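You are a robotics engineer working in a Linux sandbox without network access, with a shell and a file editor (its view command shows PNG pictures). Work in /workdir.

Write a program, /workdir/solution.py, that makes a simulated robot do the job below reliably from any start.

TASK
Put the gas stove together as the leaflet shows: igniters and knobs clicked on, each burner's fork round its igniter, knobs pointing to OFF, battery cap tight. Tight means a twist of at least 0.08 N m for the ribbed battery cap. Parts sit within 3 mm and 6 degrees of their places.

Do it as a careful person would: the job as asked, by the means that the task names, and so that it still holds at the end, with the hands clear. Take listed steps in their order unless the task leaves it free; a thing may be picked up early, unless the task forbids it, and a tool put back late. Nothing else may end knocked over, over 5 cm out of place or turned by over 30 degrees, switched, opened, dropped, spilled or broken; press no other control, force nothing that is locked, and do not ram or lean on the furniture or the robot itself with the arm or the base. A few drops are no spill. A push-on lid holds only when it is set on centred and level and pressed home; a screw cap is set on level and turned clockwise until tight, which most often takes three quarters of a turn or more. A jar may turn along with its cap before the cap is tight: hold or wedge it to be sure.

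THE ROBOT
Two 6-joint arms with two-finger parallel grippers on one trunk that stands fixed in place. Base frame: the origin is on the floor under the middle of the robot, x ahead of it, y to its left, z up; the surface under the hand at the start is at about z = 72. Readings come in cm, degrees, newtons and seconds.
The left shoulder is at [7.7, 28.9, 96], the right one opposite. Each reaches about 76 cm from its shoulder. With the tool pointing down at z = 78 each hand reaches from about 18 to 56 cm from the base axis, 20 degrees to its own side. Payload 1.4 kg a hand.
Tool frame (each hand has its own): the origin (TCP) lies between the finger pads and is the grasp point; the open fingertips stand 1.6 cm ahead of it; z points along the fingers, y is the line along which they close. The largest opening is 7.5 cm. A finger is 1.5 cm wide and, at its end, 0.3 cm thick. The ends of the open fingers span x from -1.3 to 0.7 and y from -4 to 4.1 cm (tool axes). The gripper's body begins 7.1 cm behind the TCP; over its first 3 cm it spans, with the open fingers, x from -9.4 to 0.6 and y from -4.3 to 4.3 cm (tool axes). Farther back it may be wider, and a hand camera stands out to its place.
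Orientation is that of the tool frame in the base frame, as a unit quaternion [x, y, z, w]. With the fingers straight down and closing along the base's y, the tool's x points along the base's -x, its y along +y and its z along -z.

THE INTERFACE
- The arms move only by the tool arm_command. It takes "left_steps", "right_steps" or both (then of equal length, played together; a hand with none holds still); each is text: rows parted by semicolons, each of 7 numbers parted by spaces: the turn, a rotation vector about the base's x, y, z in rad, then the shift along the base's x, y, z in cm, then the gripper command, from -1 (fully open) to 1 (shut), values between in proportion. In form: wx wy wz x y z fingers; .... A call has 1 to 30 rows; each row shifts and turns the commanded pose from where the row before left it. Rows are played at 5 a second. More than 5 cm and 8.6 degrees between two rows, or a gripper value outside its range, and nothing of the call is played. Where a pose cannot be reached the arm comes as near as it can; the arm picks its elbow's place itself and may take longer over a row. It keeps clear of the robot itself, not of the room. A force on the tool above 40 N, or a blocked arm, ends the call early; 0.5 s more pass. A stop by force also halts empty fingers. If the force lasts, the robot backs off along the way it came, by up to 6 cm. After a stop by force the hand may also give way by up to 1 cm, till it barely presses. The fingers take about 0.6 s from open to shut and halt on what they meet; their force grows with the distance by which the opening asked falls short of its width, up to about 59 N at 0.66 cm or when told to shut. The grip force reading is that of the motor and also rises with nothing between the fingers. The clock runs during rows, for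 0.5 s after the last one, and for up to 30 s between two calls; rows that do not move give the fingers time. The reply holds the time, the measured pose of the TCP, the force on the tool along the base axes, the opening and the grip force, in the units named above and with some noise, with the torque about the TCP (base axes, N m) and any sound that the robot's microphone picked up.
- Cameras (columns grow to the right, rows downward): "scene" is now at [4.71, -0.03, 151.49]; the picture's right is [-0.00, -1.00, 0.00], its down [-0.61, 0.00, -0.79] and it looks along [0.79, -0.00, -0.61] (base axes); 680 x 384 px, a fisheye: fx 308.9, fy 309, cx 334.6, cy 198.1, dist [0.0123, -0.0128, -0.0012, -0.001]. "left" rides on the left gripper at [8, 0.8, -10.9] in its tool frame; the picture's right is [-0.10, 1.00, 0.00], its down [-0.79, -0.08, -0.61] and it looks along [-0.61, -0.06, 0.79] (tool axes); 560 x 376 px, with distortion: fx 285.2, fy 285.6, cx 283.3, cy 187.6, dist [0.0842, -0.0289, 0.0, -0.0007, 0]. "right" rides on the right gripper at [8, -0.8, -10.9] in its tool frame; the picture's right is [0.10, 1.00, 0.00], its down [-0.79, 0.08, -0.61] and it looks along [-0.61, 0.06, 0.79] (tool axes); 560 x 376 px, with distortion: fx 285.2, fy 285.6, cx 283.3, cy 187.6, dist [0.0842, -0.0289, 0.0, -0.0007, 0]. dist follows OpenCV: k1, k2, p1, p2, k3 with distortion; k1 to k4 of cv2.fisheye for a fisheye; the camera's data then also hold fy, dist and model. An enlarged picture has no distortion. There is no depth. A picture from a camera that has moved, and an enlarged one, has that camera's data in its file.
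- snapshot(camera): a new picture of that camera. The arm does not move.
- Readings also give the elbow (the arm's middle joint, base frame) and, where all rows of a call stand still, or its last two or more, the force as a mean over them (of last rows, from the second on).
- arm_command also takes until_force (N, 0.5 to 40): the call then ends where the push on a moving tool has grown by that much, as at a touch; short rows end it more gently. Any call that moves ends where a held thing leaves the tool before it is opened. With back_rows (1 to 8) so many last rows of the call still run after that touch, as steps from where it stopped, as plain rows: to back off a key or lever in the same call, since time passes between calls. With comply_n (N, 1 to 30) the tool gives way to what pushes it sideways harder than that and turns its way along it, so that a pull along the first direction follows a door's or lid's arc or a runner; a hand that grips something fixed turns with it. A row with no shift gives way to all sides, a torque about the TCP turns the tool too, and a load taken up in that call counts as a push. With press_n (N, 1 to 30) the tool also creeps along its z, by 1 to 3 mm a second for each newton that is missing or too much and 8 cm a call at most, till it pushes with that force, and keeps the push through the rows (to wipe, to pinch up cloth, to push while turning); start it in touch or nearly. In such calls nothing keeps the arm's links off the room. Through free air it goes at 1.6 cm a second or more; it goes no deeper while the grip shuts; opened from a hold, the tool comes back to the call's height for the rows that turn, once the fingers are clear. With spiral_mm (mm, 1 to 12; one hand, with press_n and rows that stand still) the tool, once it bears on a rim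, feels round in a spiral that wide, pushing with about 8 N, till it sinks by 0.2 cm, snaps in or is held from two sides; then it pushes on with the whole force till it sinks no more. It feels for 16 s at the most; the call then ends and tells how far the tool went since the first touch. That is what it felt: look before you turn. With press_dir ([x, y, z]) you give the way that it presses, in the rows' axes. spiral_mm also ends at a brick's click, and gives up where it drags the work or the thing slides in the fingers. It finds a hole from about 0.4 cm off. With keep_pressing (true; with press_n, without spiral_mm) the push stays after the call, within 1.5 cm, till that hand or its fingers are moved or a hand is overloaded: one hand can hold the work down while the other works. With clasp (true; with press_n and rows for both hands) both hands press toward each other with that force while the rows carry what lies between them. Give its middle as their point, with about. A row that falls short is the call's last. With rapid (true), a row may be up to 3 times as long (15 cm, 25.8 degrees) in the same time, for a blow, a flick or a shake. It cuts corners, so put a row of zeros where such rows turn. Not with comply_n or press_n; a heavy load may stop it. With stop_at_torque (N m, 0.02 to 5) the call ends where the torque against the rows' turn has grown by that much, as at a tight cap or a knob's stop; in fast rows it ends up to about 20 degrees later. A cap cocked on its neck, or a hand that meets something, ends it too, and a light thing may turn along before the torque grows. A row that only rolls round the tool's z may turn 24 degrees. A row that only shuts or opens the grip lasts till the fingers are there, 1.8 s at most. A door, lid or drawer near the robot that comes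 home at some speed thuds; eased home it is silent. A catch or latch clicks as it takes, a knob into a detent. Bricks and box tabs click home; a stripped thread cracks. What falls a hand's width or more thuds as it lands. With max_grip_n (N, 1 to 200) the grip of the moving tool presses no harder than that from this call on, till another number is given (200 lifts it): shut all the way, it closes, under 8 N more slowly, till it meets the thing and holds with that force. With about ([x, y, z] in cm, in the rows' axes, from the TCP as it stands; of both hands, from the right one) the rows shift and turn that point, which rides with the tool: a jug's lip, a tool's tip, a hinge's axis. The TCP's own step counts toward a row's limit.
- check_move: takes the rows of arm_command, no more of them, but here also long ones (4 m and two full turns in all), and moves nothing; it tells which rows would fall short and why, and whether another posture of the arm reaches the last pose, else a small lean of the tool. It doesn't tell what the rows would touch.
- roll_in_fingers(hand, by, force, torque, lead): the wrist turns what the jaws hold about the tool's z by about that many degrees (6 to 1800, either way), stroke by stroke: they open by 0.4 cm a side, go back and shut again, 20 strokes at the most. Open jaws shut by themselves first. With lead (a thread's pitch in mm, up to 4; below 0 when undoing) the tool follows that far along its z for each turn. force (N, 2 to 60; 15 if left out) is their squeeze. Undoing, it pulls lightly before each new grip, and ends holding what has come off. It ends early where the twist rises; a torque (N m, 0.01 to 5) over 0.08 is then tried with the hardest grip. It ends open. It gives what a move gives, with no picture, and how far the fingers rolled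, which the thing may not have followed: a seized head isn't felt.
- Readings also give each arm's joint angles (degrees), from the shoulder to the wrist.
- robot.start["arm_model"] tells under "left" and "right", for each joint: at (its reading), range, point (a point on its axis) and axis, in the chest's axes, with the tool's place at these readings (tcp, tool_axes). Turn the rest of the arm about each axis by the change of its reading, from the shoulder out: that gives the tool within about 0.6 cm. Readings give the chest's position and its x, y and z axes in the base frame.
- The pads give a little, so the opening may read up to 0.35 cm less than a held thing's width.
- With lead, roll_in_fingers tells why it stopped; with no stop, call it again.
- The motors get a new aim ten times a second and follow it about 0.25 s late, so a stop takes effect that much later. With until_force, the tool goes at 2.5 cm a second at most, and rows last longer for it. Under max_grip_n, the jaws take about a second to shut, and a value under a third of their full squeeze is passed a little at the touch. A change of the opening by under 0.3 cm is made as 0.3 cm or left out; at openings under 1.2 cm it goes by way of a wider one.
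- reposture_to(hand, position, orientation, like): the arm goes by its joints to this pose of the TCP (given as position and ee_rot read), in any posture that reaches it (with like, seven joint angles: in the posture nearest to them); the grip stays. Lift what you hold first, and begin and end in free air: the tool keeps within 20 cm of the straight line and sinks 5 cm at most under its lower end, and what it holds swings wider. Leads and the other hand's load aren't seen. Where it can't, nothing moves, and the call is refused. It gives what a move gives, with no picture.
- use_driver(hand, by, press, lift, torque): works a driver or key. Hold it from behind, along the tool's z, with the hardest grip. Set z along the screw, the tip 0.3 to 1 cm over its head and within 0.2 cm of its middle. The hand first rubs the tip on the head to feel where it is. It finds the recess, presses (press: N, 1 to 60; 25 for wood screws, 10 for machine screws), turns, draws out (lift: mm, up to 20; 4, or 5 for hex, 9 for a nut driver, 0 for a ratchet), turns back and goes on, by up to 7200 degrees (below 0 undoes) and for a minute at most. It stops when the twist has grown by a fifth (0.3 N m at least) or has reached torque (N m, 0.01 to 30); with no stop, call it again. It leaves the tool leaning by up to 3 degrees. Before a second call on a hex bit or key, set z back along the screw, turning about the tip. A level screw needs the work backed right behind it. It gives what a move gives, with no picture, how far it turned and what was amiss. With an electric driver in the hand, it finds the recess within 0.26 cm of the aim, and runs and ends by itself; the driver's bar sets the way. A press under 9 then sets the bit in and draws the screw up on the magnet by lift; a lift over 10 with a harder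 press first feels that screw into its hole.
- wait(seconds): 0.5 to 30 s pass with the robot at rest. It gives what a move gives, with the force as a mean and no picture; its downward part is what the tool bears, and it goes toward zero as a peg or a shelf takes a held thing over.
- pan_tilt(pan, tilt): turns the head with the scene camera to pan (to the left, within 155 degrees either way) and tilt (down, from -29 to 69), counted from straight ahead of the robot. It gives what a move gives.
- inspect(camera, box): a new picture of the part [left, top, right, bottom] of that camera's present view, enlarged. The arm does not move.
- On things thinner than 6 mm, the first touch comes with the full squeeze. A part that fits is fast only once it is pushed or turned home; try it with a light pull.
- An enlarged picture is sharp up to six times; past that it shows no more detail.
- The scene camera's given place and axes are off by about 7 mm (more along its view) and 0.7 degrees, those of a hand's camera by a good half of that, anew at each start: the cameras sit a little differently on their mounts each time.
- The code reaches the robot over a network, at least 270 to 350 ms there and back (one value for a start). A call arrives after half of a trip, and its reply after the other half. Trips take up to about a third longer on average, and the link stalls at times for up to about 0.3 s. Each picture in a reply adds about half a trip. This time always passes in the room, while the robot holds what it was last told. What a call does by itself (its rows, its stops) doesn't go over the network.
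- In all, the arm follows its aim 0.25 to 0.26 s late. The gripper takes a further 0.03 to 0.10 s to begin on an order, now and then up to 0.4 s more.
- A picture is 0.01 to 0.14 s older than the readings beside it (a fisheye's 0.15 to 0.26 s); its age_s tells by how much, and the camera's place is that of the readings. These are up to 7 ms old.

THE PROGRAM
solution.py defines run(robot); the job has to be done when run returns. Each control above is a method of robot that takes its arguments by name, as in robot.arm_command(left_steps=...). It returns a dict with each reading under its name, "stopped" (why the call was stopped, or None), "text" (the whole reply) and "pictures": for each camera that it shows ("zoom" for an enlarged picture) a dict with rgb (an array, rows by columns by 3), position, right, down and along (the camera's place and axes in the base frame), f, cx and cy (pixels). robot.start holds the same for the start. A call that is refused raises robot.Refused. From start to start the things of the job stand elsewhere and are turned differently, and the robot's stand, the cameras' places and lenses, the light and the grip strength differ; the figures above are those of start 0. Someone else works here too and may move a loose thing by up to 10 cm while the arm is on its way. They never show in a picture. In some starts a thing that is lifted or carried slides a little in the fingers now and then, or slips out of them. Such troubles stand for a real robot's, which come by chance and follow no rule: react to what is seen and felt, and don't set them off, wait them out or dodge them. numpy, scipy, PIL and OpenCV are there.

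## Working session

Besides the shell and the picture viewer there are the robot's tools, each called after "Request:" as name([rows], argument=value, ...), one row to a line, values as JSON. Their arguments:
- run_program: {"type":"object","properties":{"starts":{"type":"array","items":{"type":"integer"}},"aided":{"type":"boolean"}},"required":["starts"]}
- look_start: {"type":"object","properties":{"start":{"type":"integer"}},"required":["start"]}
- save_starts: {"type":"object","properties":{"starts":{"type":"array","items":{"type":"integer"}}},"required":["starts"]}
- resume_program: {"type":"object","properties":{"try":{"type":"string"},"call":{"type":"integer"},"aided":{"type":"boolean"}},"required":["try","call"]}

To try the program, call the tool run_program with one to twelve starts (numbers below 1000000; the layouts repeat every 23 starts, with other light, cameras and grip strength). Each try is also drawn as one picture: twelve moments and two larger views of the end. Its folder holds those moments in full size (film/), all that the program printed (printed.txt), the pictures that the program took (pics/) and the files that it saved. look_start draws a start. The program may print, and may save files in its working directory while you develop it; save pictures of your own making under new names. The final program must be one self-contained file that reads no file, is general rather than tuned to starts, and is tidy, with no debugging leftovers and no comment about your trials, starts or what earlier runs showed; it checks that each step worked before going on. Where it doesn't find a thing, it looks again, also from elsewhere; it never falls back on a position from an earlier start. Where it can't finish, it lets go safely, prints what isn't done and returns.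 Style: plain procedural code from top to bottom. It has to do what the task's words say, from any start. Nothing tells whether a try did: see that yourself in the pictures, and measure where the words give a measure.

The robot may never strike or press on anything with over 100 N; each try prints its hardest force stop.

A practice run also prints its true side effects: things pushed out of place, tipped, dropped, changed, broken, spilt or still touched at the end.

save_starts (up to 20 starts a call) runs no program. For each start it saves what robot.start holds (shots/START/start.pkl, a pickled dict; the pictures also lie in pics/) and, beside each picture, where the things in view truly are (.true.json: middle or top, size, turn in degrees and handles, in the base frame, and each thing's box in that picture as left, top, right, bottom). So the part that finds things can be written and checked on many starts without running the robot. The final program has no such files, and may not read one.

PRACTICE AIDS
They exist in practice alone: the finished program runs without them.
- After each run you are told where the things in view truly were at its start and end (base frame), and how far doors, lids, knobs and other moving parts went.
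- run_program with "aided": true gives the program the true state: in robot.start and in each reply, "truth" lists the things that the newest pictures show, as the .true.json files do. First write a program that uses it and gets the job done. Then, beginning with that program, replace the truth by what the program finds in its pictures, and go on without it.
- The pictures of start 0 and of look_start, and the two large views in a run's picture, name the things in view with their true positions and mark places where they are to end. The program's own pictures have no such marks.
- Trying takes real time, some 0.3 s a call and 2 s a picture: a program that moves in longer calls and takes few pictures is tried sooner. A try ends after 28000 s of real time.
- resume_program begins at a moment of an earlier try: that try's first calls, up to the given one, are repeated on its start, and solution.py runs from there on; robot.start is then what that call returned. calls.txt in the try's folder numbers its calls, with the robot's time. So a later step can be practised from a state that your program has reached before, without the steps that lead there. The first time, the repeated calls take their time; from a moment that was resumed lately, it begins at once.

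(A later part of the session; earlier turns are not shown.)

```bash
cd /workdir; cat src/f_arm.py src/g_see.py
```

```text
# ---------------------------------------------------------------- arms

UPPER_ARM, FOREARM, WRIST_LINK, ELBOW_BEND = 26.4, 25.225, 7.4, 13.77
WRIST = np.array([-4.4, 0, -16.63])
LOWEST, HIGHEST = np.array([-148, -88, 16, -88, 2, -118]), np.array([173, 118, 175, 88, 178, 118])
PARKED = np.array([-85., 0, 97, 82, 90, 0])
# Per joint: stiffness in N cm a radian, and how far it trails a moving command.
STIFFNESS = 100 * np.array([80, 80, 80, 13, 13, 13])
LAG = np.array([.5, 1.45, .8, 1.1, .8, .78])
SHOULDER = np.eye(6)[1]
# How a wrist joint answers a short pulse: the size at which it starts to move, and its share of the rest.
PULSE_START, PULSE_GAIN = np.array([1.35, 1.35, 1.1]), .4


def forward(side, q):
    """The tool's pose at these joint angles."""
    heading = turn(UP * -side * q[0])
    pitches = np.radians([q[1], q[1] + q[2] - ELBOW_BEND, q[1] + q[2] + q[3]])
    links = np.array([UPPER_ARM, FOREARM, WRIST_LINK])
    wrist = (6, 30 * side, 96) + heading @ (2 + links @ np.sin(pitches), 0, links @ np.cos(pitches))
    R = heading @ Rotation.from_euler('YXZ', [q[1] + q[2] + q[3], side * (90 - q[4]), -side * q[5]], True).as_matrix()
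    return frame(wrist - R @ WRIST, R)


def backward(side, T):
    """The joint angles for a pose of the tool, and the length of arm left to spare."""
    wrist = apply(T, WRIST) - (6, 30 * side, 96)
    heading = np.degrees(np.arctan2(wrist[1], wrist[0]))
    pitch, swing, roll = Rotation.from_matrix(turn(UP * -heading) @ T[:3, :3]).as_euler('YXZ', True)
    out = length(wrist[:2]) - 2 - WRIST_LINK * np.sin(np.radians(pitch))
    up = wrist[2] - WRIST_LINK * np.cos(np.radians(pitch))
    bend = np.arccos(np.clip((out ** 2 + up ** 2 - UPPER_ARM ** 2 - FOREARM ** 2) / (2 * UPPER_ARM * FOREARM), -1, 1))
    shoulder = np.degrees(np.arctan2(out, up) - np.arctan2(FOREARM * np.sin(bend), UPPER_ARM + FOREARM * np.cos(bend)))
    elbow = np.degrees(bend) + ELBOW_BEND
    q = np.array([-side * heading, shoulder, elbow, pitch % 360 - shoulder - elbow, 90 - side * swing, -side * roll])
    return q, UPPER_ARM + FOREARM - np.hypot(out, up)


def tool_pose(arm, q=None, errors=None):
    """Where the tool truly is at these readings, by the arm's calibrated errors."""
    q, errors = arm['q'] if q is None else q, arm['errors'] if errors is None else errors
    sag = errors[18:] * (np.sin(np.radians([q[1], q[1] + q[2], q[1] + q[2] + q[3]])) - (.8, .8, .4))
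    T = forward(arm['side'], q + errors[6:12] + np.r_[0, sag, 0, 0])
    return twist(errors[:6], np.array([55., 0, TABLE])) @ T @ twist(errors[12:18])


def angles_for(arm, T):
    """The readings at which the tool truly has this pose, and the length of arm left to spare."""
    read = T
    for _ in range(3):
        q, spare = backward(arm['side'], read)
        read = forward(arm['side'], q) @ inverse(tool_pose(arm, q)) @ T
    return backward(arm['side'], read)


def within_limits(q):
    """An arm that is folded tightly follows its commands badly, so that counts as a limit too."""
    return (q > LOWEST + 4).all() and (q < HIGHEST - 4).all() and q[2] < 154


def can_reach(arm, T, margin):
    q, spare = angles_for(arm, T)
    return spare > margin and within_limits(q)


def heading(arm, point):
    return np.degrees(np.arctan2(point[1] - 30 * arm['side'], point[0] - 6))


def reach_of(arm):
    return length(arm['read'][:2, 3] - (6, 30 * arm['side']))


def jacobian(arm, q, point):
    """Turn and shift of a point of the tool for a degree of each joint."""
    T = forward(arm['side'], q)
    return np.array([twist_of(forward(arm['side'], q + dq) @ inverse(T), apply(T, point)) for dq in .01 * np.eye(6)]).T * 100


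def yielding(arm, q, force, point):
    """How far the commands must lie beyond the joints for this point of the tool to exert a force."""
    return np.degrees(np.degrees(jacobian(arm, q, point)[3:].T @ force) / STIFFNESS)


def take_readings(arm, reply):
    name = arm['name']
    T = frame(reply[name + '_position'], Rotation.from_quat(reply[name + '_ee_rot']).as_matrix())
    arm.update(read=T, q=backward(arm['side'], T)[0], width=reply[name + '_width'], text=reply['text'],
               stopped=reply.get('stopped'))
    arm.update(force=np.array(reply[name + '_wrist_force']), torque=np.array(reply[name + '_wrist_torque']))  # dev


def renew_aim(arm, rise):
    """Rise clear and give the arm a command that is known exactly, as it is not for either arm after a stop."""
    robot, name = arm['robot'], arm['name']
    take_readings(arm, robot.arm_command(**{name + '_steps': ';'.join([f"0 0 0 0 0 {rise / 3} {arm['grip']}"] * 3)}))
    T = arm['read']
    try:
        take_readings(arm, robot.reposture_to(hand=name, position=list(T[:3, 3]),
                                              orientation=list(Rotation.from_matrix(T[:3, :3]).as_quat())))
        arm['unsure'].discard(name)
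    except robot.Refused as refusal:
        print(f'The {name} arm keeps its old command: {refusal}')
    arm.update(aim=T, aim_q=backward(arm['side'], T)[0])


def play(arm, commands, **options):
    """Command these joint angles, a row each, with rows in between where a step is too long."""
    rows = []
    for goal in commands:
        start, goal = arm['aim_q'], np.clip(goal, LOWEST, HIGHEST)
        for count in range(1, 99):
            poses = [arm['aim']] + [forward(arm['side'], q) for q in np.linspace(start, goal, count + 1)[1:]]
            steps = np.array([twist_of(b @ inverse(a), a[:3, 3]) for a, b in zip(poses, poses[1:])])
            if length(steps[:, :3]).max() < 8.4 and length(steps[:, 3:]).max() < 4.8:
                break
        rows += [' '.join(f'{value:.6f}' for value in (*np.radians(step[:3]), *step[3:], arm['grip'])) for step in steps]
        arm.update(aim=poses[-1], aim_q=goal)
    for first in range(0, len(rows), 30):
        reply = arm['robot'].arm_command(**{arm['name'] + '_steps': ';'.join(rows[first:first + 30])}, **options)
        take_readings(arm, reply)
        if reply['stopped']:
            note('STOP', reply['stopped'])  # dev
            arm.update(aim=arm['read'], aim_q=arm['q'])
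            arm['unsure'].update(SIDE)
            raise Setback(reply['stopped'])


def load_offset(arm, q):
    held = arm['held']
    return yielding(arm, q, UP * held['weight'], held['in_hand'][:3, 3]) if held else np.zeros(6)


def lead(change):
    """What a command must add to a change of the joints to make up for their friction."""
    return LAG * np.clip(change / .3, -1, 1)


def glide(arm, waypoints, speed=4., force=np.zeros(3), point=np.zeros(3), **options):
    """Move through these joint angles at about `speed` cm a row, against a force that grows on the way."""
    path = [arm['q']]
    for goal in waypoints:
        a, b = forward(arm['side'], path[-1]), forward(arm['side'], goal)
        way = max(length(b[:3, 3] - a[:3, 3]), np.abs(goal - path[-1]).max() * .6)
        path += list(np.linspace(path[-1], goal, int(way / speed) + 2)[1:])
    leads = [lead(path[min(k + 3, len(path) - 1)] - path[max(k - 3, 0)]) for k in range(1, len(path))]
    push = yielding(arm, path[-1], force, point)
    commands = [q + leads[k] + load_offset(arm, q) + push * (k + 1) / len(leads) for k, q in enumerate(path[1:])]
    play(arm, commands + commands[-1:] * 2, **options)
    note('glide', arm['name'], reach_of(arm), leads[-1], arm['q'] - path[-1], level=4)  # dev


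def straight(arm, T):
    """Joint angles along the straight line from where the tool is to a pose."""
    here = tool_pose(arm)
    change = twist_of(T @ inverse(here), here[:3, 3])
    count = int(max(length(change[3:]) / 3, length(change[:3]) / 10)) + 1
    return [angles_for(arm, twist(change * (k + 1) / count, here[:3, 3]) @ here)[0] for k in range(count)]


def raised(T, rise):
    return frame(UP * rise) @ T


def drawn_in(arm, T):
    """Joint angles for a pose, brought nearer if the arm would be almost straight, where it moves unsurely."""
    outward = turn(UP * heading(arm, T[:3, 3]))[:, 0]
    return angles_for(arm, frame(-outward * max(1.5 - angles_for(arm, T)[1], 0)) @ T)[0]


def level_way(arm, start, end):
    """Joint angles that swing the tool round the shoulder from one pose to another and keep its load level."""
    swing = lambda angle: twist(np.r_[0, 0, angle, 0, 0, 0], np.array([6., 30 * arm['side'], 0]))
    a, b = heading(arm, start[:3, 3]), heading(arm, end[:3, 3])
    first = swing(-a) @ start
    short = twist_of(swing(-b) @ end @ inverse(first), first[:3, 3])
    long = np.r_[short[:3] * (1 - 360 / (length(short[:3]) + 1e-6)), short[3:]]
    shares = np.linspace(0, 1, int(max(abs(b - a), length(short[:3]), 2 * length(short[3:])) / 12) + 2)
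    ways = [[drawn_in(arm, swing(a + (b - a) * t) @ twist(change * t, first[:3, 3]) @ first) for t in shares]
            for change in ([short, long] if length(short[:3]) > 120 else [short])]
    return min(ways, key=lambda way: np.abs(np.diff(way, axis=0)).sum())[1:-1]


def travel(arm, T):
    """Go to a pose: straight up, across at a height that clears everything, and straight down."""
    if arm['name'] in arm['unsure']:
        renew_aim(arm, 0.)
    here = tool_pose(arm)
    level = TABLE + TOP + 8.5 + (max(arm['held']['depth'], 1.6) if arm['held'] else 1.6)
    if length(T[:2, 3] - here[:2, 3]) < 2.5 and length(turn_of(T[:3, :3] @ here[:3, :3].T)) < 12:
        return glide(arm, straight(arm, T))
    up, down = ([raised(pose, rise) for rise in np.arange(0, max(level - pose[2, 3], 0) + 2.5, 3)] for pose in (here, T))
    across = level_way(arm, up[-1], down[-1]) if arm['held'] else []
    glide(arm, [drawn_in(arm, pose) for pose in up[1:]] + across + [drawn_in(arm, pose) for pose in down[::-1]])


def park(arm):
    if np.abs(arm['q'] - PARKED).max() > 10:
        if arm['name'] in arm['unsure']:
            renew_aim(arm, 0.)
        here = tool_pose(arm)
        way = [drawn_in(arm, raised(here, rise)) for rise in np.arange(3, TABLE + 20 - here[2, 3], 3)]
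        glide(arm, way + [np.r_[(2 * arm['q'][0] + PARKED[0]) / 3, PARKED[1:]], PARKED])


def make_room(job, arm=None):
    """Park every arm but this one."""
    for other in job['arms'].values():
        if other is not arm:
            park(other)


def pulse(arm, change):
    """Shift the wrist's joints by less than their friction allows a steady command to: by one short push each."""
    q, sense = arm['q'], ((change < 0).astype(int), np.arange(3))
    rest = q + load_offset(arm, q)
    push = np.sign(change) * (arm['pulse'][sense] + np.abs(change) / PULSE_GAIN)
    play(arm, [rest, rest + np.r_[0, 0, 0, push * min(1, 8 / length(push))], rest])
    moved = (arm['q'] - q)[3:] + (np.sum((arm['q'] - q)[1:3]), 0, 0)
    short = (change - moved) * np.sign(change) / PULSE_GAIN
    arm['pulse'][sense] += np.clip(.6 * short + .15 * (np.abs(moved) < .06), -.6, .6) * (change != 0)
    arm['pulse'] = np.clip(arm['pulse'], PULSE_START - 1, PULSE_START + 1.2)
    note('pulse', change, moved, level=3)  # dev
    return moved


def poised(arm, T, point, rise):
    """The pose from which the shoulder alone lowers a point of the tool, by this rise, to where T has it."""
    q = angles_for(arm, T)[0]
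    return tool_pose(arm, q + SHOULDER * rise / jacobian(arm, q, point)[5, 1])


def settle(arm, T, point, sideways, turning=99., along=None):
    """Aim a point of the tool, by pulses of the wrist, so that lowering the shoulder (or else a move along
    the given direction) brings it to where the pose T has it."""
    stuck = 0
    for _ in range(9):
        here, J = tool_pose(arm), jacobian(arm, arm['q'], point)
        miss = twist_of(T @ inverse(here), apply(here, point))
        way = J[:, 1] if along is None else np.r_[0, 0, 0, along]
        off = length(np.cross(miss[3:], way[3:])) / length(way[3:])
        first = 2 if abs(miss[2]) > turning else 3
        if off < sideways and first == 3 or stuck > 2:
            break
        change = np.zeros(3)
        change[:5 - first] = np.linalg.solve(np.c_[way, J[:, 3:8 - first]][first:], miss[first:])[1:]
        change *= (np.abs(change) * length(J[3:, 3:].T) > .5 * sideways) | (first == 2)
        if not change.any():
            break
        stuck = stuck + 1 if length(pulse(arm, change * min(1, 1.6 / np.abs(change).max()))) < .08 else 0
    note('settled', _, 'off', off, 'dz', miss[5], 'turn', miss[:3], level=2)  # dev


def lower_by_shoulder(arm, drop, point, force=1.5):
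    """Lower a point of the tool while friction holds all other joints still. Gives how far it sank."""
    q, height = arm['q'], apply(tool_pose(arm), point)[2]
    change = SHOULDER * (LAG[1] - drop / jacobian(arm, q, point)[5, 1]) + yielding(arm, q, -UP * force, point)
    play(arm, [q + load_offset(arm, q) + change * share for share in (.6, .85, 1, 1)])
    note('lower', drop, height - apply(tool_pose(arm), point)[2], force, reach_of(arm), level=3)  # dev
    return height - apply(tool_pose(arm), point)[2]


def touch_down(arm, drop, point):
    """Lower a point of the tool until it rests on what is expected about that far below."""
    for expected in (max(drop, 0), 0):
        if lower_by_shoulder(arm, expected + .55, point) < expected + .3:
            return


def set_opening(arm, opening):
    arm['grip'] = round(float(np.clip(1 - opening / 3.75, -1, 1)), 4)


def open_to(arm, opening):
    """Open the fingers, with the arm left at rest where it is."""
    arm['held'] = None
    play(arm, [arm['q']])
    set_opening(arm, opening)
    play(arm, [arm['aim_q']] * 2)


def squeeze(arm, force):
    arm['grip'] = 1
    play(arm, [arm['aim_q']], max_grip_n=force)
    play(arm, [arm['aim_q']] * 2)


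# ---------------------------------------------------------------- looking

def new_arm(robot, name, unsure):
    """An arm's state. Its camera's true place on the gripper is found from the fingers in the first picture."""
    doubt = spread(.8, .8, 1, 1.2, 1.2, 1.2, .5, .6, .6, 2, 1, 2, .3, .3, .3, .05, .05, .05, .7, .7, .7)
    arm = dict(name=name, side=SIDE[name], robot=robot, grip=-1, held=None, errors=np.zeros(len(doubt)), doubt=doubt,
               pulse=np.tile(PULSE_START, (2, 1)), unsure=unsure)
    take_readings(arm, robot.start)
    picture = read_picture(robot.start['pictures'][name])
    picture['pose'] = arm['given_mount'] = inverse(arm['read']) @ picture['pose']
    T, share, _ = fit_pose(picture, fingers_shape(arm['width']), np.eye(4), spread(.4, .4, .4, .3, .3, .3))
    note('fingers', name, share, twist_of(T))  # dev
    arm['mount'] = inverse(T) @ picture['pose']
    arm['lens'] = {key: picture[key] for key in ('focus', 'middle', 'dist', 'model', 'size')}
    return arm


def box_around(view, points, margin):
    """The box of a camera's view that holds these points."""
    pixels = project(view, points)
    size = min((pixels.max(0) - pixels.min(0)).max() + 2 * margin, view['size'].min())
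    corner = np.clip((pixels.max(0) + pixels.min(0) - size) / 2, 0, view['size'] - size)
    return [int(value) for value in (*corner, *(corner + size))]


def hand_picture(arm, points=None, margin=25):
    """A picture from the hand, enlarged round the points if there are any, with the fingers left out."""
    if points is None:
        data = arm['robot'].snapshot(camera=arm['name'])['pictures'][arm['name']]
    else:
        box = box_around(dict(arm['lens'], pose=tool_pose(arm) @ arm['mount']), points, margin)
        data = arm['robot'].inspect(camera=arm['name'], box=box)['pictures']['zoom']
    picture = read_picture(data)
    arm['q'] = backward(arm['side'], picture['pose'] @ inverse(arm['given_mount']))[0]
    picture['pose'] = tool_pose(arm) @ arm['mount']
    for piece in FINGER_PIECES:
        for side in (1, -1):
            corners = np.array([(x, side * (arm['width'] / 2 + y), z) for x, z, *span in piece for y in span])
            hide(picture, apply(tool_pose(arm), corners), int(1 + picture['focus'][0] / 190))
    return picture


def tool_rotation(yaw, tilt):
    """The tool pointing down and, by the tilt, forward along the yaw, with the fingers side by side."""
    return turn(UP * yaw) @ turn((0, 180 - tilt, 0))


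def calibrate(job, arm):
    """Find the arm's errors from how the stove looks to its camera from several poses."""
    side, views = arm['side'], 0
    for x, y, z, tilt, swing in ((14, -16, 19, 15, 0), (12, -6, 16, 35, 0), (3, -12, 15, 25, -15), (18, -13, 14, 5, -25),
                                 (8, -18, 13, 40, 20), (12, -2, 13, 35, 0)):
        point = apply(job['stove'], (-side * x, y, z))
        poses = [frame(point, tool_rotation(heading(arm, point) + side * swing, more)) for more in range(tilt, 56, 5)]
        poses = [T for T in poses if can_reach(arm, T, 2)]
        if not poses:
            continue
        travel(arm, poses[0])
        picture, pivot = hand_picture(arm), tool_pose(arm)[:3, 3]
        H = np.array([twist_of(tool_pose(arm, errors=arm['errors'] + change) @ inverse(tool_pose(arm)), pivot)
                      for change in -.01 * np.eye(len(arm['errors']))]).T * 100
        doubt = H @ arm['doubt'] @ H.T + spread(.12, .12, .15, .08, .08, .05)
        T, share, left = fit_pose(picture, SHAPES['stove'], job['stove'], doubt, standing(job), pivot)
        note('calibrate', share, twist_of(T @ inverse(job['stove']), pivot))  # dev
        keep('calibrate', picture, [('stove', T)])  # dev
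        if share > .6:
            gain = arm['doubt'] @ H.T @ np.linalg.inv(doubt)
            arm['errors'] = arm['errors'] + gain @ twist_of(T @ inverse(job['stove']), pivot)
            arm['doubt'] = arm['doubt'] - gain @ (doubt - left) @ gain.T
            views += 1
    note('errors', arm['errors'])  # dev
    return views


def standing(job):
    """The shapes and poses of the parts that are already on the stove."""
    return [(SHAPES[kind], job['stove'] @ seat) for kind, seat in job['seated']]


def scene_pictures(job, stove):
    """Enlarged pictures from the head of a stove that stands about there, and of the table on both its sides."""
    job['robot'].pan_tilt(pan=float(np.degrees(np.arctan2(stove[1, 3], stove[0, 3]))), tilt=52)
    wide = read_picture(job['robot'].snapshot(camera='scene')['pictures']['scene'])
    boxes = [box_around(wide, apply(stove, [(x, -5, 1)]), 95) for x in (0, -38, 38)]
    return [read_picture(job['robot'].inspect(camera='scene', box=box)['pictures']['zoom']) for box in boxes]


def survey(job):
    """Find the stove with the head's camera, and then the things whose places are not known."""
    for pan in (None, 0, 45, -45):
        guess = job['stove']
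        if pan is not None:
            job['robot'].pan_tilt(pan=pan, tilt=52)
            guess = find_stove(read_picture(job['robot'].snapshot(camera='scene')['pictures']['scene']))
        if guess is None:
            continue
        pictures = scene_pictures(job, guess)
        T, share, _ = fit_pose(pictures[0], SHAPES['stove'], guess, spread(.8, .8, 3, 1.5, 1.5, 1), standing(job))
        note('scene', share, twist_of(T @ inverse(guess), guess[:3, 3]))  # dev
        if share > .5:
            break
    else:
        raise Setback('the stove is not to be seen')
    if job['stove'] is None or length(T[:2, 3] - job['stove'][:2, 3]) + abs(yaw_of(T) - yaw_of(job['stove'])) / 3 > .6:
        job['stove'] = upright((*T[:2, 3], TABLE), yaw_of(T))
    for picture in pictures:
        picture['pose'] = job['stove'] @ inverse(T) @ picture['pose']
    spot_lost(job, pictures, table_grid(job['stove'][:3, 3], 70, .45))


def spot_lost(job, pictures, grid):
    for picture in pictures:
        hide(picture, apply(job['stove'], [(x, y, z) for x in (-20.3, 20.3) for y in (-13, 13) for z in (1, TOP)]), 1)
        for thing in job['things']:
            hide(picture, apply(thing['pose'], SHAPES[thing['kind']]['points']), 1)
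    for thing in find_things(pictures, job['lost'], grid):
        job['lost'].remove(thing['kind'])
        job['things'].append(thing)
        if thing['kind'] == 'rack':
            job['things'] += [dict(kind=slot[0], pose=thing['pose'] @ frame(slot[1]), slot=slot) for slot in job['slots']]
    for picture in pictures: keep('survey', picture, [(t['kind'], t['pose']) for t in job['things']])  # dev
    note('lost', job['lost'])  # dev


def search_by_hand(job):
    """Look over the table, place by place, with the hands' cameras for things that the head does not see."""
    for x, y in ((28, 10), (28, -15), (10, -24), (48, -15), (48, 10), (10, 24)):
        for spot in apply(job['stove'], [(x, y, 0), (-x, y, 0)]):
            views = [(arm, frame(spot, tool_rotation(heading(arm, spot), tilt)) @ frame((4, 0, -22)))
                     for tilt in range(0, 41, 5) for arm in job['arms'].values()]
            views = [view for view in views if can_reach(*view, 2)]
            if job['lost'] and views:
                arm, T = views[0]
                make_room(job, arm)
                travel(arm, T)
                spot_lost(job, [hand_picture(arm, spot + np.array([(-10, -10, 0), (10, 10, 0), (-10, 10, 0), (10, -10, 0)]))],
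                          table_grid(spot, 18, .35))


def lose(job, thing):
    """Forget where a thing was. What stands in the rack is found again with the rack."""
    racked = 'slot' in thing
    job['things'] = [other for other in job['things']
                     if other is not thing and not (racked and ('slot' in other or other['kind'] == 'rack'))]
    job['lost'].append('rack' if racked else thing['kind'])


def outline_of(job):
    """The hull of everything that stands on the table, within which there surely is table."""
    things = [dict(kind='stove', pose=job['stove'])] + job['things']
    points = np.vstack([apply(thing['pose'], SHAPES[thing['kind']]['points']) for thing in things])
    return cv2.convexHull(points[:, :2].astype(np.float32))
```

```bash
cd /workdir; cat src/h_plan.py src/i_handle.py src/z_run.py
```

```text
# ---------------------------------------------------------------- choosing grasps

PAD, NIB = np.array([-.1, 0, 1.05]), np.array([.6, 0, 1.6])
TILTS = [*range(0, 51, 5), 53, 56, 58, 60]
EASY, BLOCKED = 80, 200


def grasp(kind, part, yaw, tilt, side=1):
    """The tool's pose in a part's frame. A drip ring is pinched across its sloping flange, from one side."""
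    R = tool_rotation(yaw, tilt)
    if kind == 'drip ring':
        R = turn(UP * yaw) @ turn((-52 * side, 0, 0)) @ tool_rotation(0, 0)
        return frame(turn(UP * yaw) @ (0, 6.57 * side, 1.4) - R @ PAD, R)
    back = 3.4 if kind == 'pan support' else .09 * max(tilt - 50, 0)
    return frame((*(turn(UP * yaw) @ (-back, 0, 0) - R @ PAD)[:2], part['tip'] - (R @ NIB)[2]), R)


def grasp_yaws(kind, part, radial):
    """The directions, in a part's frame, from which it can be taken by an arm that comes from the radial one."""
    if kind == 'drip ring':
        return np.arange(0, 360, 10)
    fixed = {'knob': (90, 270), 'pan support': (45, 135, 225, 315)} if part['tip'] else {}
    return [yaw for yaw in fixed.get(kind, radial + np.arange(-60, 61, 10))
            if abs(wrap(yaw - radial)) < 110 and not (kind.endswith('head') and abs(wrap(yaw, 180)) < 40)]


def obstacles(job, skip=None):
    """What the gripper must keep clear of, as boxes with round corners: pose, half sizes, radius, height."""
    stove = job['stove']
    found = [(stove, (20, 12.6), .4, TOP), (stove @ frame((22, 6.5, 0)), (1.2, 0), .5, 3.5)]
    found += [(stove @ frame((x, PANEL_Y, 0)), (0, 0), 1., TOP + 1.9) for x in (-BURNER_X, 0, BURNER_X)]
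    placed = [(kind, stove @ seat) for kind, seat in job['seated']]
    for kind, T in placed + [(thing['kind'], thing['pose']) for thing in job['things'] if thing is not skip]:
        size = ((12, 2), 0) if kind == 'rack' else ((0, 0), SHAPES[kind]['radius'])
        found.append((T, *size, SHAPES[kind]['height']))
    return found


def clearance(boxes, points):
    """For each point, its distance from the nearest box."""
    gaps = [np.full(len(points), 99.)]
    for T, half, radius, height in boxes:
        local = apply(inverse(T), points)
        beside = length(np.maximum(np.abs(local[:, :2]) - half, 0)) - radius
        gaps.append(np.hypot(np.maximum(beside, 0), np.maximum(local[:, 2] - height, 0)))
    return np.min(gaps, 0)


def finger_points(opening, tips):
    """Points all over the outer faces of the fingers."""
    corners = np.array([(x, opening / 2 + outer, z) for x, z, _, outer in FINGER_PIECES[0][0 if tips else 2:] + FINGER_PIECES[1]])
    points = np.vstack([np.linspace(a, b, 6) for k, a in enumerate(corners) for b in corners[k + 1:k + 5]])
    return np.vstack([points, points * (1, -1, 1)])


def posture_cost(arm, T, fingers, ground, boxes, margin):
    """How awkward a pose of the tool is: the wrist's swing, and nearness to things other than the ground."""
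    q, spare = angles_for(arm, T)
    if spare < margin or not within_limits(q):
        return np.inf
    camera = apply(T, [arm['mount'][:3, 3], arm['mount'][:3, 3] + (-1, 0, -2.5)])
    higher = [box for box in boxes if box[0][2, 3] + box[3] > ground + .1]
    gap = min(clearance(boxes, camera).min() - 1.9, camera[:, 2].min() - TABLE - 1.3, clearance(higher, apply(T, fingers)).min())
    strain = abs(q[4] - 90) / 2 + abs(q[5]) / 12 + 50 * max(1.5 - spare, 0) + max(q[2] - 140, 0)
    return strain + 25 * max(1 - gap, 0) ** 2 + BLOCKED * (gap < .15)


def end_yaws(kind, free, yaw, radial):
    """The turns about its axis that a part may have at its goal. The fingers must miss the sockets round a well."""
    if kind == 'drip ring':
        return [quarter + aside - yaw for quarter in range(0, 360, 90) for aside in (-20, -10, 0, 10, 20)]
    return radial - yaw + np.arange(-60, 61, 10) if free else np.arange(0, 360, SHAPES[kind]['period'])


def plan_move(job, thing, part, goals, wish=None):
    """The cheapest way to take a thing to one of the goals, with its last pose in the stove's frame.
    With a wish, the goals are only places on the way, where the thing is to come as near to that pose as it can."""
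    kind, period = thing['kind'], SHAPES[thing['kind']]['period']
    best, boxes, fetch = dict(cost=np.inf), obstacles(job, thing), wish is not None
    opened, shut = finger_points(min(part['width'] + part['play'], 7.5), True), finger_points(part['width'] + 1, fetch)
    ways = [(0, 1), (0, -1)] if kind == 'drip ring' else [(tilt, 1) for tilt in TILTS if tilt <= part['steep']]
    for tilt, side in ways:
        for arm in job['arms'].values() if tilt < best['cost'] else ():
            yaws = grasp_yaws(kind, part, heading(arm, thing['pose'][:3, 3]) - yaw_of(thing['pose']))
            picks = [(tilt + posture_cost(arm, thing['pose'] @ grasp(kind, part, yaw, tilt, side), opened,
                                          thing['pose'][2, 3], boxes, .2 if fetch else 1.2), yaw) for yaw in yaws]
            for cost, yaw in sorted(picks)[:None if period else 1]:
                G = grasp(kind, part, yaw, tilt, side)
                ends = [goal @ upright((0, 0, 0), extra) for goal in goals if cost < best['cost']
                        for extra in end_yaws(kind, fetch or not period, yaw, heading(arm, goal[:3, 3]) - yaw_of(goal))]
                for end in ends:
                    total = cost + (shortfall(end, wish, period) if fetch else 0)
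                    if total < best['cost']:
                        total += posture_cost(arm, raised(end @ G, part['stop']), shut, end[2, 3], boxes,
                                              3.5 if kind == 'battery cap' and not fetch else 2)
                    if total < best['cost']:
                        best = dict(cost=total, thing=thing, part=part, arm=arm, grasp=G, fetch=fetch,
                                    end=inverse(job['stove']) @ end)
    return best


def shortfall(T, wish, period):
    return length(T[:3, 3] - wish[:3, 3]) / 2 + (abs(wrap(yaw_of(T) - yaw_of(wish), period)) * .7 if period else 0)


def free_places(job, thing, near, shun=None):
    """Some places to stand a thing on: on the stove's panel, and on the table within the outline of the first layout."""
    radius, boxes = SHAPES[thing['kind']]['radius'], obstacles(job, thing)
    grid = table_grid(job['stove'][:3, 3], 60, 2.)
    grid = grid[clearance(boxes, grid) > radius + (4 if radius < 4 else 1.5)]
    grid = grid[[cv2.pointPolygonTest(job['outline'], tuple(point[:2]), True) > radius for point in grid]]
    grid = grid[length(grid - shun) > radius + 18] if shun is not None else grid
    places = []
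    for point in grid[np.argsort(length(grid - near))]:
        if len(places) < 4 and all(length(point - place) > 6 for place in places):
            places.append(point)
    panel = apply(job['stove'], [(x, -9.5, TOP) for x in (-16.3, -4.7, 4.7, 16.3)])
    places += list(panel[clearance(boxes[1:], panel) > radius + .8]) if radius < 3 and shun is None else []
    return [upright(place) for place in places]


def candidates(job, kind):
    return [thing for thing in job['things'] if thing['kind'] == kind]


def next_move(job, kind, goal, patient):
    """Take the nearest such part to the goal if that is easy; else bring it nearer or turn it; else clear away
    what hinders both."""
    if not candidates(job, kind):
        raise Setback(f'no {kind} is to be seen')
    thing = min(candidates(job, kind), key=lambda thing: length(thing['pose'][:3, 3] - goal[:3, 3]))

    def options(job):
        direct = plan_move(job, thing, HANDLING[thing['kind']], [goal])
        if direct['cost'] < (EASY if patient else BLOCKED) or thing['kind'] not in FETCHING:
            return direct
        fetch = plan_move(job, thing, FETCHING[thing['kind']], free_places(job, thing, goal[:3, 3]), goal)
        return fetch if fetch['cost'] < BLOCKED else direct

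    plan = options(job)
    for other in sorted(job['things'], key=lambda other: length(other['pose'][:3, 3] - thing['pose'][:3, 3]))[1:5]:
        if plan['cost'] >= BLOCKED and other['kind'] in FETCHING:
            if options(dict(job, things=[kept for kept in job['things'] if kept is not other]))['cost'] < BLOCKED:
                wish = upright(other['pose'][:3, 3], yaw_of(job['stove']))
                places = free_places(job, other, wish[:3, 3], thing['pose'][:3, 3])
                plan = min(plan, plan_move(job, other, FETCHING[other['kind']], places, wish), key=lambda plan: plan['cost'])
    if plan['cost'] == np.inf:
        raise Setback(f"the {thing['kind']} is out of reach")
    note('plan', plan['thing']['kind'], plan['fetch'], plan['cost'], plan['arm']['name'], 180 - lean_of(plan['grasp']))  # dev
    return plan
# ---------------------------------------------------------------- measuring parts

def picture_of(arm, kind, T, margin):
    r, h = SHAPES[kind]['radius'], SHAPES[kind]['height']
    corners = apply(T, [(x, y, z) for x, y in ((r, 0), (-r, 0), (0, r), (0, -r)) for z in (0, h)])
    return hand_picture(arm, corners if r < 4 else None, margin)


def look_at_thing(job, arm, thing, doubt):
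    """Measure where a loose thing stands. Tells whether the hand's camera finds it."""
    kind = thing['kind']
    picture = picture_of(arm, kind, thing['pose'], 18 + 25 * np.sqrt(doubt[3, 3] + doubt[4, 4]))
    rack = [(SHAPES['rack'], other['pose']) for other in job['things'] if other['kind'] == 'rack']
    T, share, doubt = fit_thing(picture, kind, thing['pose'], doubt, rack)
    note('thing', kind, share, twist_of(T @ inverse(thing['pose']), T[:3, 3]), T[2, 3] - TABLE)  # dev
    keep('thing', picture, [(kind, T)])  # dev
    if share > .45:
        thing.update(pose=T, doubt=doubt)
    return share > .45


def held_pose(arm):
    return tool_pose(arm) @ arm['held']['in_hand']


def look_at_held(arm):
    """Measure how a part sits in the fingers: about as it was gripped, unless it has plainly slid."""
    held = arm['held']
    picture, tool = picture_of(arm, held['kind'], held_pose(arm), 25), tool_pose(arm)
    fits = [fit_pose(picture, SHAPES[held['kind']], held_pose(arm), doubt, pivot=apply(tool, PAD))
            for doubt in (spread(1.3, 1.3, 1, .18, .18, .05 if held['rests'] else .12), spread(6, 6, 3, .3, .3, .5))]
    for T, share, _ in fits: note('held', share, twist_of(inverse(tool) @ T @ inverse(held['in_hand']), PAD))  # dev
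    T, share, _ = fits[int(fits[1][1] > fits[0][1] + .12)]
    keep('held', picture, [(held['kind'], held_pose(arm)), (held['kind'], T)])  # dev
    if share > .45:
        held['in_hand'] = inverse(tool) @ T
    return share > .45


def look_at_stove(job, arm, extra=()):
    """The stove's pose as this hand's camera has it now."""
    picture, tool, held = hand_picture(arm), tool_pose(arm), arm['held']
    others = standing(job) + list(extra) + ([(SHAPES[held['kind']], held_pose(arm))] if held else [])
    T, share, _ = fit_pose(picture, SHAPES['stove'], job['stove'], spread(.4, .4, .7, .3, .3, .2), others, tool[:3, 3])
    note('stove', share, twist_of(T @ inverse(job['stove']), tool[:3, 3]), np.sqrt(np.diag(_)) * 10)  # dev
    keep('stove', picture, [('stove', T)] + ([(held['kind'], held_pose(arm))] if held else []))  # dev
    if share < .55:
        job['lost'].append('stove')
        raise Setback('the stove is not where it was')
    return T


def look_at_seat(job, arm, kind, seat):
    """Whether a part that was let go sits on its seat."""
    stove = look_at_stove(job, arm, [(SHAPES[kind], job['stove'] @ seat)])
    picture = picture_of(arm, kind, stove @ seat, 25)
    others = [(SHAPES[other], stove @ place) for other, place in job['seated']] + [(SHAPES['stove'], stove)]
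    T, share, _ = fit_pose(picture, SHAPES[kind], stove @ seat, spread(2, 2, 3, .08, .08, .4), others)
    miss = twist_of(inverse(stove) @ T @ inverse(seat), seat[:3, 3])
    note('seated', kind, share, miss)  # dev
    note('   truth', true_of(job['stove'] @ seat, kind))  # dev
    keep('seated', picture, [('stove', stove), (kind, T)])  # dev
    return share > .4 and length(miss[3:]) < .3 and length(miss[:2]) < 5


# ---------------------------------------------------------------- taking and putting

def backed(kind, T, distance):
    """A pose of the tool, drawn back the way it comes to a part of this kind."""
    return T @ frame(-UP * distance) if kind == 'drip ring' else raised(T, distance)


def holds(arm, part):
    return abs(arm['width'] - part['width'] + .15) < .45


def take(job, arm, thing, part, G):
    """Come over a thing, look at it on the way down, grip it and lift it."""
    kind, planned, ring = thing['kind'], thing['pose'], thing['kind'] == 'drip ring'
    over = lambda rise: backed(kind, thing['pose'] @ G, rise)
    set_opening(arm, part['width'] + part['play'])
    travel(arm, over(SHAPES[kind]['height'] - part['tip'] + 2.2))
    if not look_at_thing(job, arm, thing, spread(.4, .4, 7, .7, .7, .4 if ring else .15)):
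        lose(job, thing)
        raise Setback(f'the {kind} is not where it was')
    if abs(wrap(yaw_of(thing['pose']) - yaw_of(planned))) > 20:
        raise Setback(f'the {kind} is turned another way')
    if length(thing['pose'][:2, 3] - planned[:2, 3]) > 1:
        glide(arm, straight(arm, over(SHAPES[kind]['height'] - part['tip'] + 1.5)), 2)
    glide(arm, straight(arm, over(1.4) if ring else poised(arm, over(0), PAD, .8)), 2)
    if not look_at_thing(job, arm, thing, thing['doubt'] + spread(.2, .2, .3, .08, .08, .2 if ring else .06)):
        raise Setback(f'the {kind} is not seen well')
    if ring:
        glide(arm, straight(arm, over(-.1)), 2)
    settle(arm, over(0), PAD, .15, along=over(0)[:3, 2] if ring else None)
    drop = apply(tool_pose(arm), PAD)[2] - apply(over(0), PAD)[2]
    if part['rests']:
        touch_down(arm, drop, PAD)
    elif drop > .2 and not ring:
        lower_by_shoulder(arm, drop, PAD, 1.)
    note('down', twist_of(tool_pose(arm) @ inverse(over(0)), over(0)[:3, 3]), arm['force'])  # dev
    if length(apply(tool_pose(arm), PAD) - apply(over(0), PAD)) > .9:
        raise Setback(f'the fingers do not get round the {kind}')
    squeeze(arm, part['grip'])
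    gap = apply(tool_pose(arm), NIB)[2] - thing['pose'][2, 3] - part['tip']
    in_hand = inverse(tool_pose(arm)) @ raised(thing['pose'], gap * part['rests'])
    note('gripped', arm['width'], twist_of(in_hand @ G, PAD), 'gap', gap)  # dev
    in_hand[1, 3] -= apply(in_hand, apply(G, PAD))[1]
    if not holds(arm, part):
        raise Setback(f'the {kind} is not in the fingers')
    arm['held'] = dict(part, kind=kind, in_hand=in_hand, depth=G[2, 3])
    job['things'] = [other for other in job['things'] if other is not thing]
    job['slots'] = [slot for slot in job['slots'] if slot != thing.get('slot')]
    glide(arm, straight(arm, raised(tool_pose(arm), 3)), 1.5)


def let_go(arm):
    kind = arm['held']['kind']
    open_to(arm, arm['held']['width'] + min(arm['held']['play'], 1.2))
    if arm['name'] in arm['unsure']:
        renew_aim(arm, 3.)
    else:
        glide(arm, straight(arm, backed(kind, tool_pose(arm), 3.5)), 2)


def height_over(arm, goal):
    return held_pose(arm)[2, 3] - goal[2, 3]


def set_down(job, arm, end):
    """Stand the held thing on a free place."""
    held = arm['held']
    travel(arm, raised(end, 1.) @ inverse(held['in_hand']))
    touch_down(arm, height_over(arm, end), held['in_hand'][:3, 3])
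    job['things'].append(dict(kind=held['kind'], pose=upright((*held_pose(arm)[:2, 3], end[2, 3]), yaw_of(held_pose(arm)))))
    let_go(arm)


def enter(job, arm, seat, rim, passed):
    """Lower the held part past a rim. Where it lands on the rim, that touch tells how far it is from
    the camera, and the next try is aimed anew. Gives the seat's pose."""
    held, shape = arm['held'], SHAPES[arm['held']['kind']]
    goal = look_at_stove(job, arm) @ seat
    for nudge in ((0, 0), (0, 0), (.2, 0), (-.2, 0), (0, .15), (0, -.15), (.4, 0), (-.4, 0)):
        aside = frame(turn(UP * heading(arm, goal[:3, 3])) @ (*nudge, 0))
        aim, point = raised(aside @ goal, rim) @ inverse(held['in_hand']), held['in_hand'][:3, 3]
        if height_over(arm, goal) > rim + 1:
            glide(arm, straight(arm, poised(arm, aim, point, .8)), 2)
        settle(arm, aim, point, held['aim'], min(1, 4 / shape['radius']) if shape['period'] else 99)
        report(arm, goal, 'aimed', True)  # dev
        lower_by_shoulder(arm, height_over(arm, goal) - rim + .75, point, 2)
        goal = look_at_stove(job, arm) @ seat
        if passed < height_over(arm, goal) < rim - .1:
            lower_by_shoulder(arm, .5, point, 2)
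        report(arm, goal, 'entered', True)  # dev
        if height_over(arm, goal) < passed:
            return goal
        ray = apply(tool_pose(arm), point) - apply(tool_pose(arm), arm['mount'][:3, 3])
        farther = np.clip(.85 * (rim - height_over(arm, goal)) / ray[2], -.04, .04)
        held['in_hand'] = frame(tool_pose(arm)[:3, :3].T @ ray * farther) @ held['in_hand']
        glide(arm, straight(arm, raised(tool_pose(arm), 2)), 1.5)
    raise Setback(f"the {held['kind']} does not go into its place")


def push_home(arm):
    """Push the held part straight down, briefly and harder each time, until it clicks."""
    q, point = arm['q'], arm['held']['in_hand'][:3, 3]
    for force in range(arm['held']['push'], 37, 4):
        push = yielding(arm, q, -UP * force, point)
        try:
            play(arm, [q + push * share for share in (.3, .65, 1, 1, .5, 0)])
        except Setback:
            pass
        report(arm, DEV['goal'], f'pushed {force}', True)  # dev
        if 'snap' in arm['text'] or 'click' in arm['text']:
            return
    raise Setback(f"the {arm['held']['kind']} does not click")


def screw_home(arm):
    """Turn the held cap clockwise, stroke by stroke, until two strokes in a row meet a twist well over the one asked."""
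    held, axis, start = arm['held'], held_pose(arm)[:3, 3], tool_pose(arm)
    radial = wrap(heading(arm, axis) - yaw_of(start) - 180)
    turned = {yaw: twist(np.r_[0, 0, yaw, 0, 0, 0], axis) @ start for yaw in radial + np.arange(50, -51, -10)}
    turned = {yaw: T for yaw, T in turned.items() if can_reach(arm, T, 1.6)}
    stroke, tight = [T for yaw, T in turned.items() if yaw < -5], False
    for _ in range(30):
        try:
            glide(arm, [angles_for(arm, T)[0] for T in stroke], 3.5, -UP * 2, PAD, stop_at_torque=.18 if tight else .12)
            tight = False
        except Setback:
            if 'torque' not in arm['stopped']:
                raise
            if tight:
                return
            tight = True
        note('stroke', _, len(stroke), tight, 'lag', twist_of(tool_pose(arm) @ inverse(stroke[-1] if stroke else start), axis), arm['torque'], arm['force'], arm['width'])  # dev
        open_to(arm, 4.6)
        if arm['name'] in arm['unsure']:
            renew_aim(arm, 0.)
        first, *stroke = turned.values()
        glide(arm, straight(arm, first), 4)
        settle(arm, first, PAD, .15)
        squeeze(arm, held['grip'])
        arm['held'] = held
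    raise Setback('the battery cap does not get tight')


def put(job, arm, seat):
    """Bring the held part to its seat, fasten it and let go."""
    held = arm['held']
    travel(arm, raised(job['stove'] @ seat, held['hover']) @ inverse(held['in_hand']))
    if not look_at_held(arm):
        raise Setback(f"the {held['kind']} is not seen in the fingers")
    for rim, passed in held['rims']:
        goal = enter(job, arm, seat, rim, passed)
    DEV['goal'] = goal  # dev
    drop = height_over(arm, goal) - held['stop']
    if drop > .5:
        glide(arm, straight(arm, raised(tool_pose(arm), -drop)), .7, -UP * 2, held['in_hand'][:3, 3])
        report(arm, goal, 'lowered', True)  # dev
    if held['push']:
        push_home(arm)
    if held['kind'] == 'battery cap':
        screw_home(arm)
    let_go(arm)
    seated = look_at_seat(job, arm, held['kind'], seat)
    job['seated'].append((held['kind'], seat))
    return seated
# ---------------------------------------------------------------- the job

def steps():
    """The leaflet's steps in order: the part, and the side of the stove that it goes on."""
    sized = lambda part: [('large ' + part, -1), ('small ' + part, 1)]
    both = lambda part: [(part, -1), (part, 1)]
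    return (both('igniter') + both('mixer tube') + both('drip ring') + sized('burner head') + sized('flame ring')
            + sized('burner cap') + both('bezel') + [('battery', 0)] + both('knob') + [('battery cap', 0)] + both('pan support'))


def look_again(job):
    """Find what has gone from its place: with the head, and then from elsewhere with the hands."""
    job['lost'] = [kind for kind in job['lost'] if kind != 'stove']
    make_room(job)
    survey(job)
    if not any(arm['held'] for arm in job['arms'].values()):
        search_by_hand(job)


def back_off(job, arm):
    """After a setback, rise clear: with the part if it is still in the fingers, else with the fingers open."""
    held = arm['held']
    if held and not holds(arm, held):
        job['lost'].append(held['kind'])
    if not (held and holds(arm, held)):
        set_opening(arm, max(arm['width'] + 1.2, 3.75 * (1 - arm['grip'])))
        arm['held'] = None
    renew_aim(arm, 0.)
    renew_aim(arm, 4.)


def fit_part(job, kind, side):
    """Bring a part to its seat, by way of other places if need be, and try again after a setback."""
    plan, detours = None, 0
    for _ in range(9):
        try:
            if {kind, 'stove'} & set(job['lost']) or not (plan and plan['arm']['held']) and not candidates(job, kind):
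                look_again(job)
            if not (plan and plan['arm']['held']):
                plan = None
                plan = next_move(job, kind, job['stove'] @ seat_of(kind, side), detours < 2)
                make_room(job, plan['arm'])
                take(job, plan['arm'], plan['thing'], plan['part'], plan['grasp'])
            if not plan['fetch']:
                DEV['seat'] = plan['end']  # dev
                return put(job, plan['arm'], plan['end'])
            set_down(job, plan['arm'], job['stove'] @ plan['end'])
            detours += 1
            checkpoint(job, 'fetched')  # dev
        except Setback as trouble:
            print(f'Setback: {trouble}')
            note('SETBACK', trouble, level=0)  # dev
            if plan:
                keep('setback', hand_picture(plan['arm']), [])  # dev
                back_off(job, plan['arm'])
            if globals().get('ONCE') and _ >= 3: break  # dev
    return False


def begin(robot):
    if RESUME: return restore(robot)  # dev
    unsure = set(SIDE)
    job = dict(robot=robot, arms={name: new_arm(robot, name, unsure) for name in SIDE}, stove=None, things=[], seated=[],
               lost=list(ON_TABLE), slots=IN_RACK)
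    make_room(job)
    survey(job)
    for arm in job['arms'].values():
        make_room(job, arm)
        calibrate(job, arm)
    search_by_hand(job)
    job['outline'] = outline_of(job)
    return job


def run(robot):
    robot = Proxy(robot)  # dev
    job = begin(robot)
    for number, (kind, side) in enumerate(steps()):
        if number < job.get('step', 0) or not wanted_step(robot, number): continue  # dev
        job['step'] = number; checkpoint(job, f'{number} {kind} {side}')  # dev
        if number >= UNTIL: return  # dev
        if not fit_part(job, kind, side):
            print(f'Not done: {kind}')
            if any(arm['held'] for arm in job['arms'].values()):
                break
    checkpoint(job, 'end')  # dev
    make_room(job)
```

```bash
cd /workdir; cat dev/harness.py dev/ed.py dev/show.py dev/calls.py; ls dev
```

```text
import pickle, base64, time, sys
DEV = dict(n=0, log=[], level=LEVEL, t0=time.time(), shots=0)
def note(*items, level=1):
    text = ' '.join(np.array2string(np.round(a, 2), separator=',', max_line_width=999, suppress_small=True).replace(' ', '') if isinstance(a, np.ndarray)
                    else '%.2f' % a if isinstance(a, (float, np.floating)) else str(a) for a in items)
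    with open('notes.txt', 'a') as f: f.write('%d|%d %s\n' % (level, DEV['n'], text))
    if level <= DEV['level']: print(DEV['n'], text)
def keep(tag, picture, items):
    DEV['shots'] += 1
    with open('k%04d_%d.pkl' % (DEV['n'], DEV['shots']), 'wb') as f:
        pickle.dump(dict({k: v for k, v in picture.items() if k not in ('rgb', 'edges', 'colours', 'hidden')}, tag=tag, items=items, n=picture.get('n', DEV['n']),
                         hidden=cv2.imencode('.png', picture['hidden'])[1], image=cv2.imencode('.png', picture['raw'])[1]), f)
class Proxy:
    def __init__(self, robot): self.robot, self.start = robot, robot.start
    Refused = property(lambda self: self.robot.Refused)
    def __getattr__(self, name):
        def call(**k):
            r = getattr(self.robot, name)(**k); DEV['n'] += 1; DEV['last'] = r
            with open('calls.pkl', 'ab') as f: pickle.dump((DEV['n'], name, k, {a: b for a, b in r.items() if a != 'pictures'}), f)
            if r.get('truth'): DEV['truth'] = r['truth']
            for line in r['text'].split('\n'):
                if any(w in line.lower() for w in ('sound', 'click', 'thud', 'crack', 'hear')): note('HEARD', line[:150])
            return r
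        return call
def checkpoint(job, label):
    state = dict(job, robot=None, arms={n: dict(a, robot=None) for n, a in job['arms'].items()}, n=DEV['n'])
    with open('state%04d.pkl' % DEV['n'], 'wb') as f: pickle.dump(state, f)
    note('== ', label, 't', round(time.time() - DEV['t0']), level=0)
def restore(robot):
    job = pickle.loads(base64.b64decode(RESUME)); job['robot'] = robot; DEV['n'] = job.pop('n')
    for a in job['arms'].values(): a['robot'] = robot
    if 'outline' not in job: job['outline'] = outline_of(job)
    return job
def true_of(T, kind):
    things = DEV.get('truth') or []
    things = things['things'] if isinstance(things, dict) else things
    c = apply(T, UP * SHAPES[kind]['height'] / 2)
    things = [t for t in things if abs(t['size'][2] - SHAPES[kind]['height']) < .3 and abs(min(t['size'][:2]) - 2 * SHAPES[kind]['radius']) < .4]
    if not things: return ''
    t = min(things, key=lambda t: length(np.array(t['centre']) - c))
    return 'TRUE-EST z %.2f tilt %s' % (t['centre'][2] - c[2], t.get('tilt'))
def report(arm, goal, tag, shot=False):
    T = tool_pose(arm) @ arm['held']['in_hand']; x = twist_of(T @ inverse(goal), goal[:3, 3]); R = turn(UP * -heading(arm, goal[:3, 3])); true = ''
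    if shot and globals().get('SHOTS') and tag != 'aimed':
        picture = picture_of(arm, arm['held']['kind'], T, 30); keep(tag, picture, [('stove', goal @ inverse(DEV['seat'])), (arm['held']['kind'], tool_pose(arm) @ arm['held']['in_hand'])])
        true = true_of(raised(T, TABLE + DEV['seat'][2, 3] - goal[2, 3]), arm['held']['kind'])
    note('  ', tag, 'off', R @ x[3:], 'turn', R @ x[:3], 'F', arm['force'].round(), 'w', arm['width'], true, level=1)

def wanted_step(robot, number):
    only = globals().get('ONLY')
    if isinstance(only, dict): only = only.get(KEYS.get(round(robot.start['left_position'][1] + robot.start['right_position'][0], 2)))
    return number not in globals().get('SKIP', ()) and (only is None or number in only)
def sub(name,old,new,count=1):
    import glob
    f=glob.glob('/workdir/src/%s_*.py'%name)[0] if len(name)==1 else name;s=open(f).read()
    assert old in s,('NOT FOUND',name,old[:60]);open(f,'w').write(s.replace(old,new,count))
def between(name,a,b,new):
    import glob
    f=glob.glob('/workdir/src/%s_*.py'%name)[0] if len(name)==1 else name;s=open(f).read()
    i=s.index(a);j=s.index(b,i+1) if b else len(s);open(f,'w').write(s[:i]+new+s[j:])
"""show.py RUN[_startS] cols size  n[:mode] ...   mode: c crop round items, r raw, h hidden"""
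from lib import *
g=load('a','b','c','d','e')
def rundir(run): return sorted(glob.glob('/workdir/runs/%03d_%s'%(int(run.split('_')[0]),run.split('_')[1] if '_' in run else '*')))[0]
def kept(f):
    p=pickle.load(open(f,'rb'));p['raw']=cv2.imdecode(p['image'],1);p['rgb']=cv2.GaussianBlur(p['raw'].astype('float32'),(0,0),.8);p['hidden']=cv2.imdecode(p['hidden'],0);return p
def draw(p,mode,size):
    items=[(g['SHAPES'][k],T) for k,T in p['items']];q=dict(p,rgb=p['raw'].astype('float32'))
    if 'h' in mode: q['rgb']=np.where(p['hidden'][...,None]>0,q['rgb']*.6+(90,0,0),q['rgb'])
    if 'c' in mode: return overlay(g,q,items[-1:],box=size)
    return overlay(g,q,[] if 'r' in mode else items,k=size/p['size'][0])
if __name__=='__main__':
    d=rundir(sys.argv[1]);ims=[]
    for a in sys.argv[4:]:
        n,mode=(a+':').split(':')[:2]
        for f in sorted(glob.glob(d+'/k%04d_*.pkl'%int(n))) if n.isdigit() else [f for f in sorted(glob.glob(d+'/k*.pkl')) if n in pickle.load(open(f,'rb'))['tag']]:
            p=kept(f);im=draw(p,mode,int(sys.argv[3]));cv2.putText(im,f.split('/')[-1][1:5]+' '+p['tag'],(4,16),0,.5,(0,255,255),1);ims.append(im)
    mont(ims[:24],int(sys.argv[2]))
from show import *
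def calls(run):
    out={};f=open(rundir(run)+'/calls.pkl','rb')
    while True:
        try:c=pickle.load(f);out[c[0]]=c
        except EOFError:return out
if __name__=='__main__':
    C=calls(sys.argv[1])
    for n in range(int(sys.argv[2]),int(sys.argv[3])+1):
        if n not in C: continue
        _,name,k,r=C[n];h='left' if 'left_steps' in k else 'right' if 'right_steps' in k else k.get('hand')
        if h:
            rows=np.array([[float(v) for v in x.split()] for x in k[h+'_steps'].split(';')]) if name=='arm_command' else np.zeros((1,7))
            print(n,h[0],len(rows),'sum',rows[:,3:6].sum(0).round(2),'p',r[h+'_position'],'q',np.delete(r[h+'_joint angles'],2),'F',r[h+'_wrist_force'],'T',r[h+'_wrist_torque'],r[h+'_width'],r[h+'_grasp_force'],' '.join(l for l in r['text'].split('\n') if not l.startswith(('clock','left','right','chest','head'))))
ba.py
build.py
calls.py
crop.py
dry.py
e1.py
e2.py
e3.py
e4.py
e5.py
e6.py
e7.py
e8.py
ed.py
explib.py
fingfit.py
harness.py
keys.txt
kin.py
kin0.py
layouts.pkl
lib.py
makers.py
mk.sh
mklay.py
mont.py
r1.py
r2.py
r3.py
r4.py
show.py
src_022
stove_ba.py
t1.py
t10.py
t11.py
t12.py
t13.py
t14.py
t15.py
t16.py
t17.py
t18.py
t19.py
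t2.py
t20.py
t21.py
t22.py
t23.py
t24.py
t25.py
t26.py
t3.py
t4.py
t5.py
t6.py
t7.py
t7b.py
t8.py
t9.py
vis0.py
```

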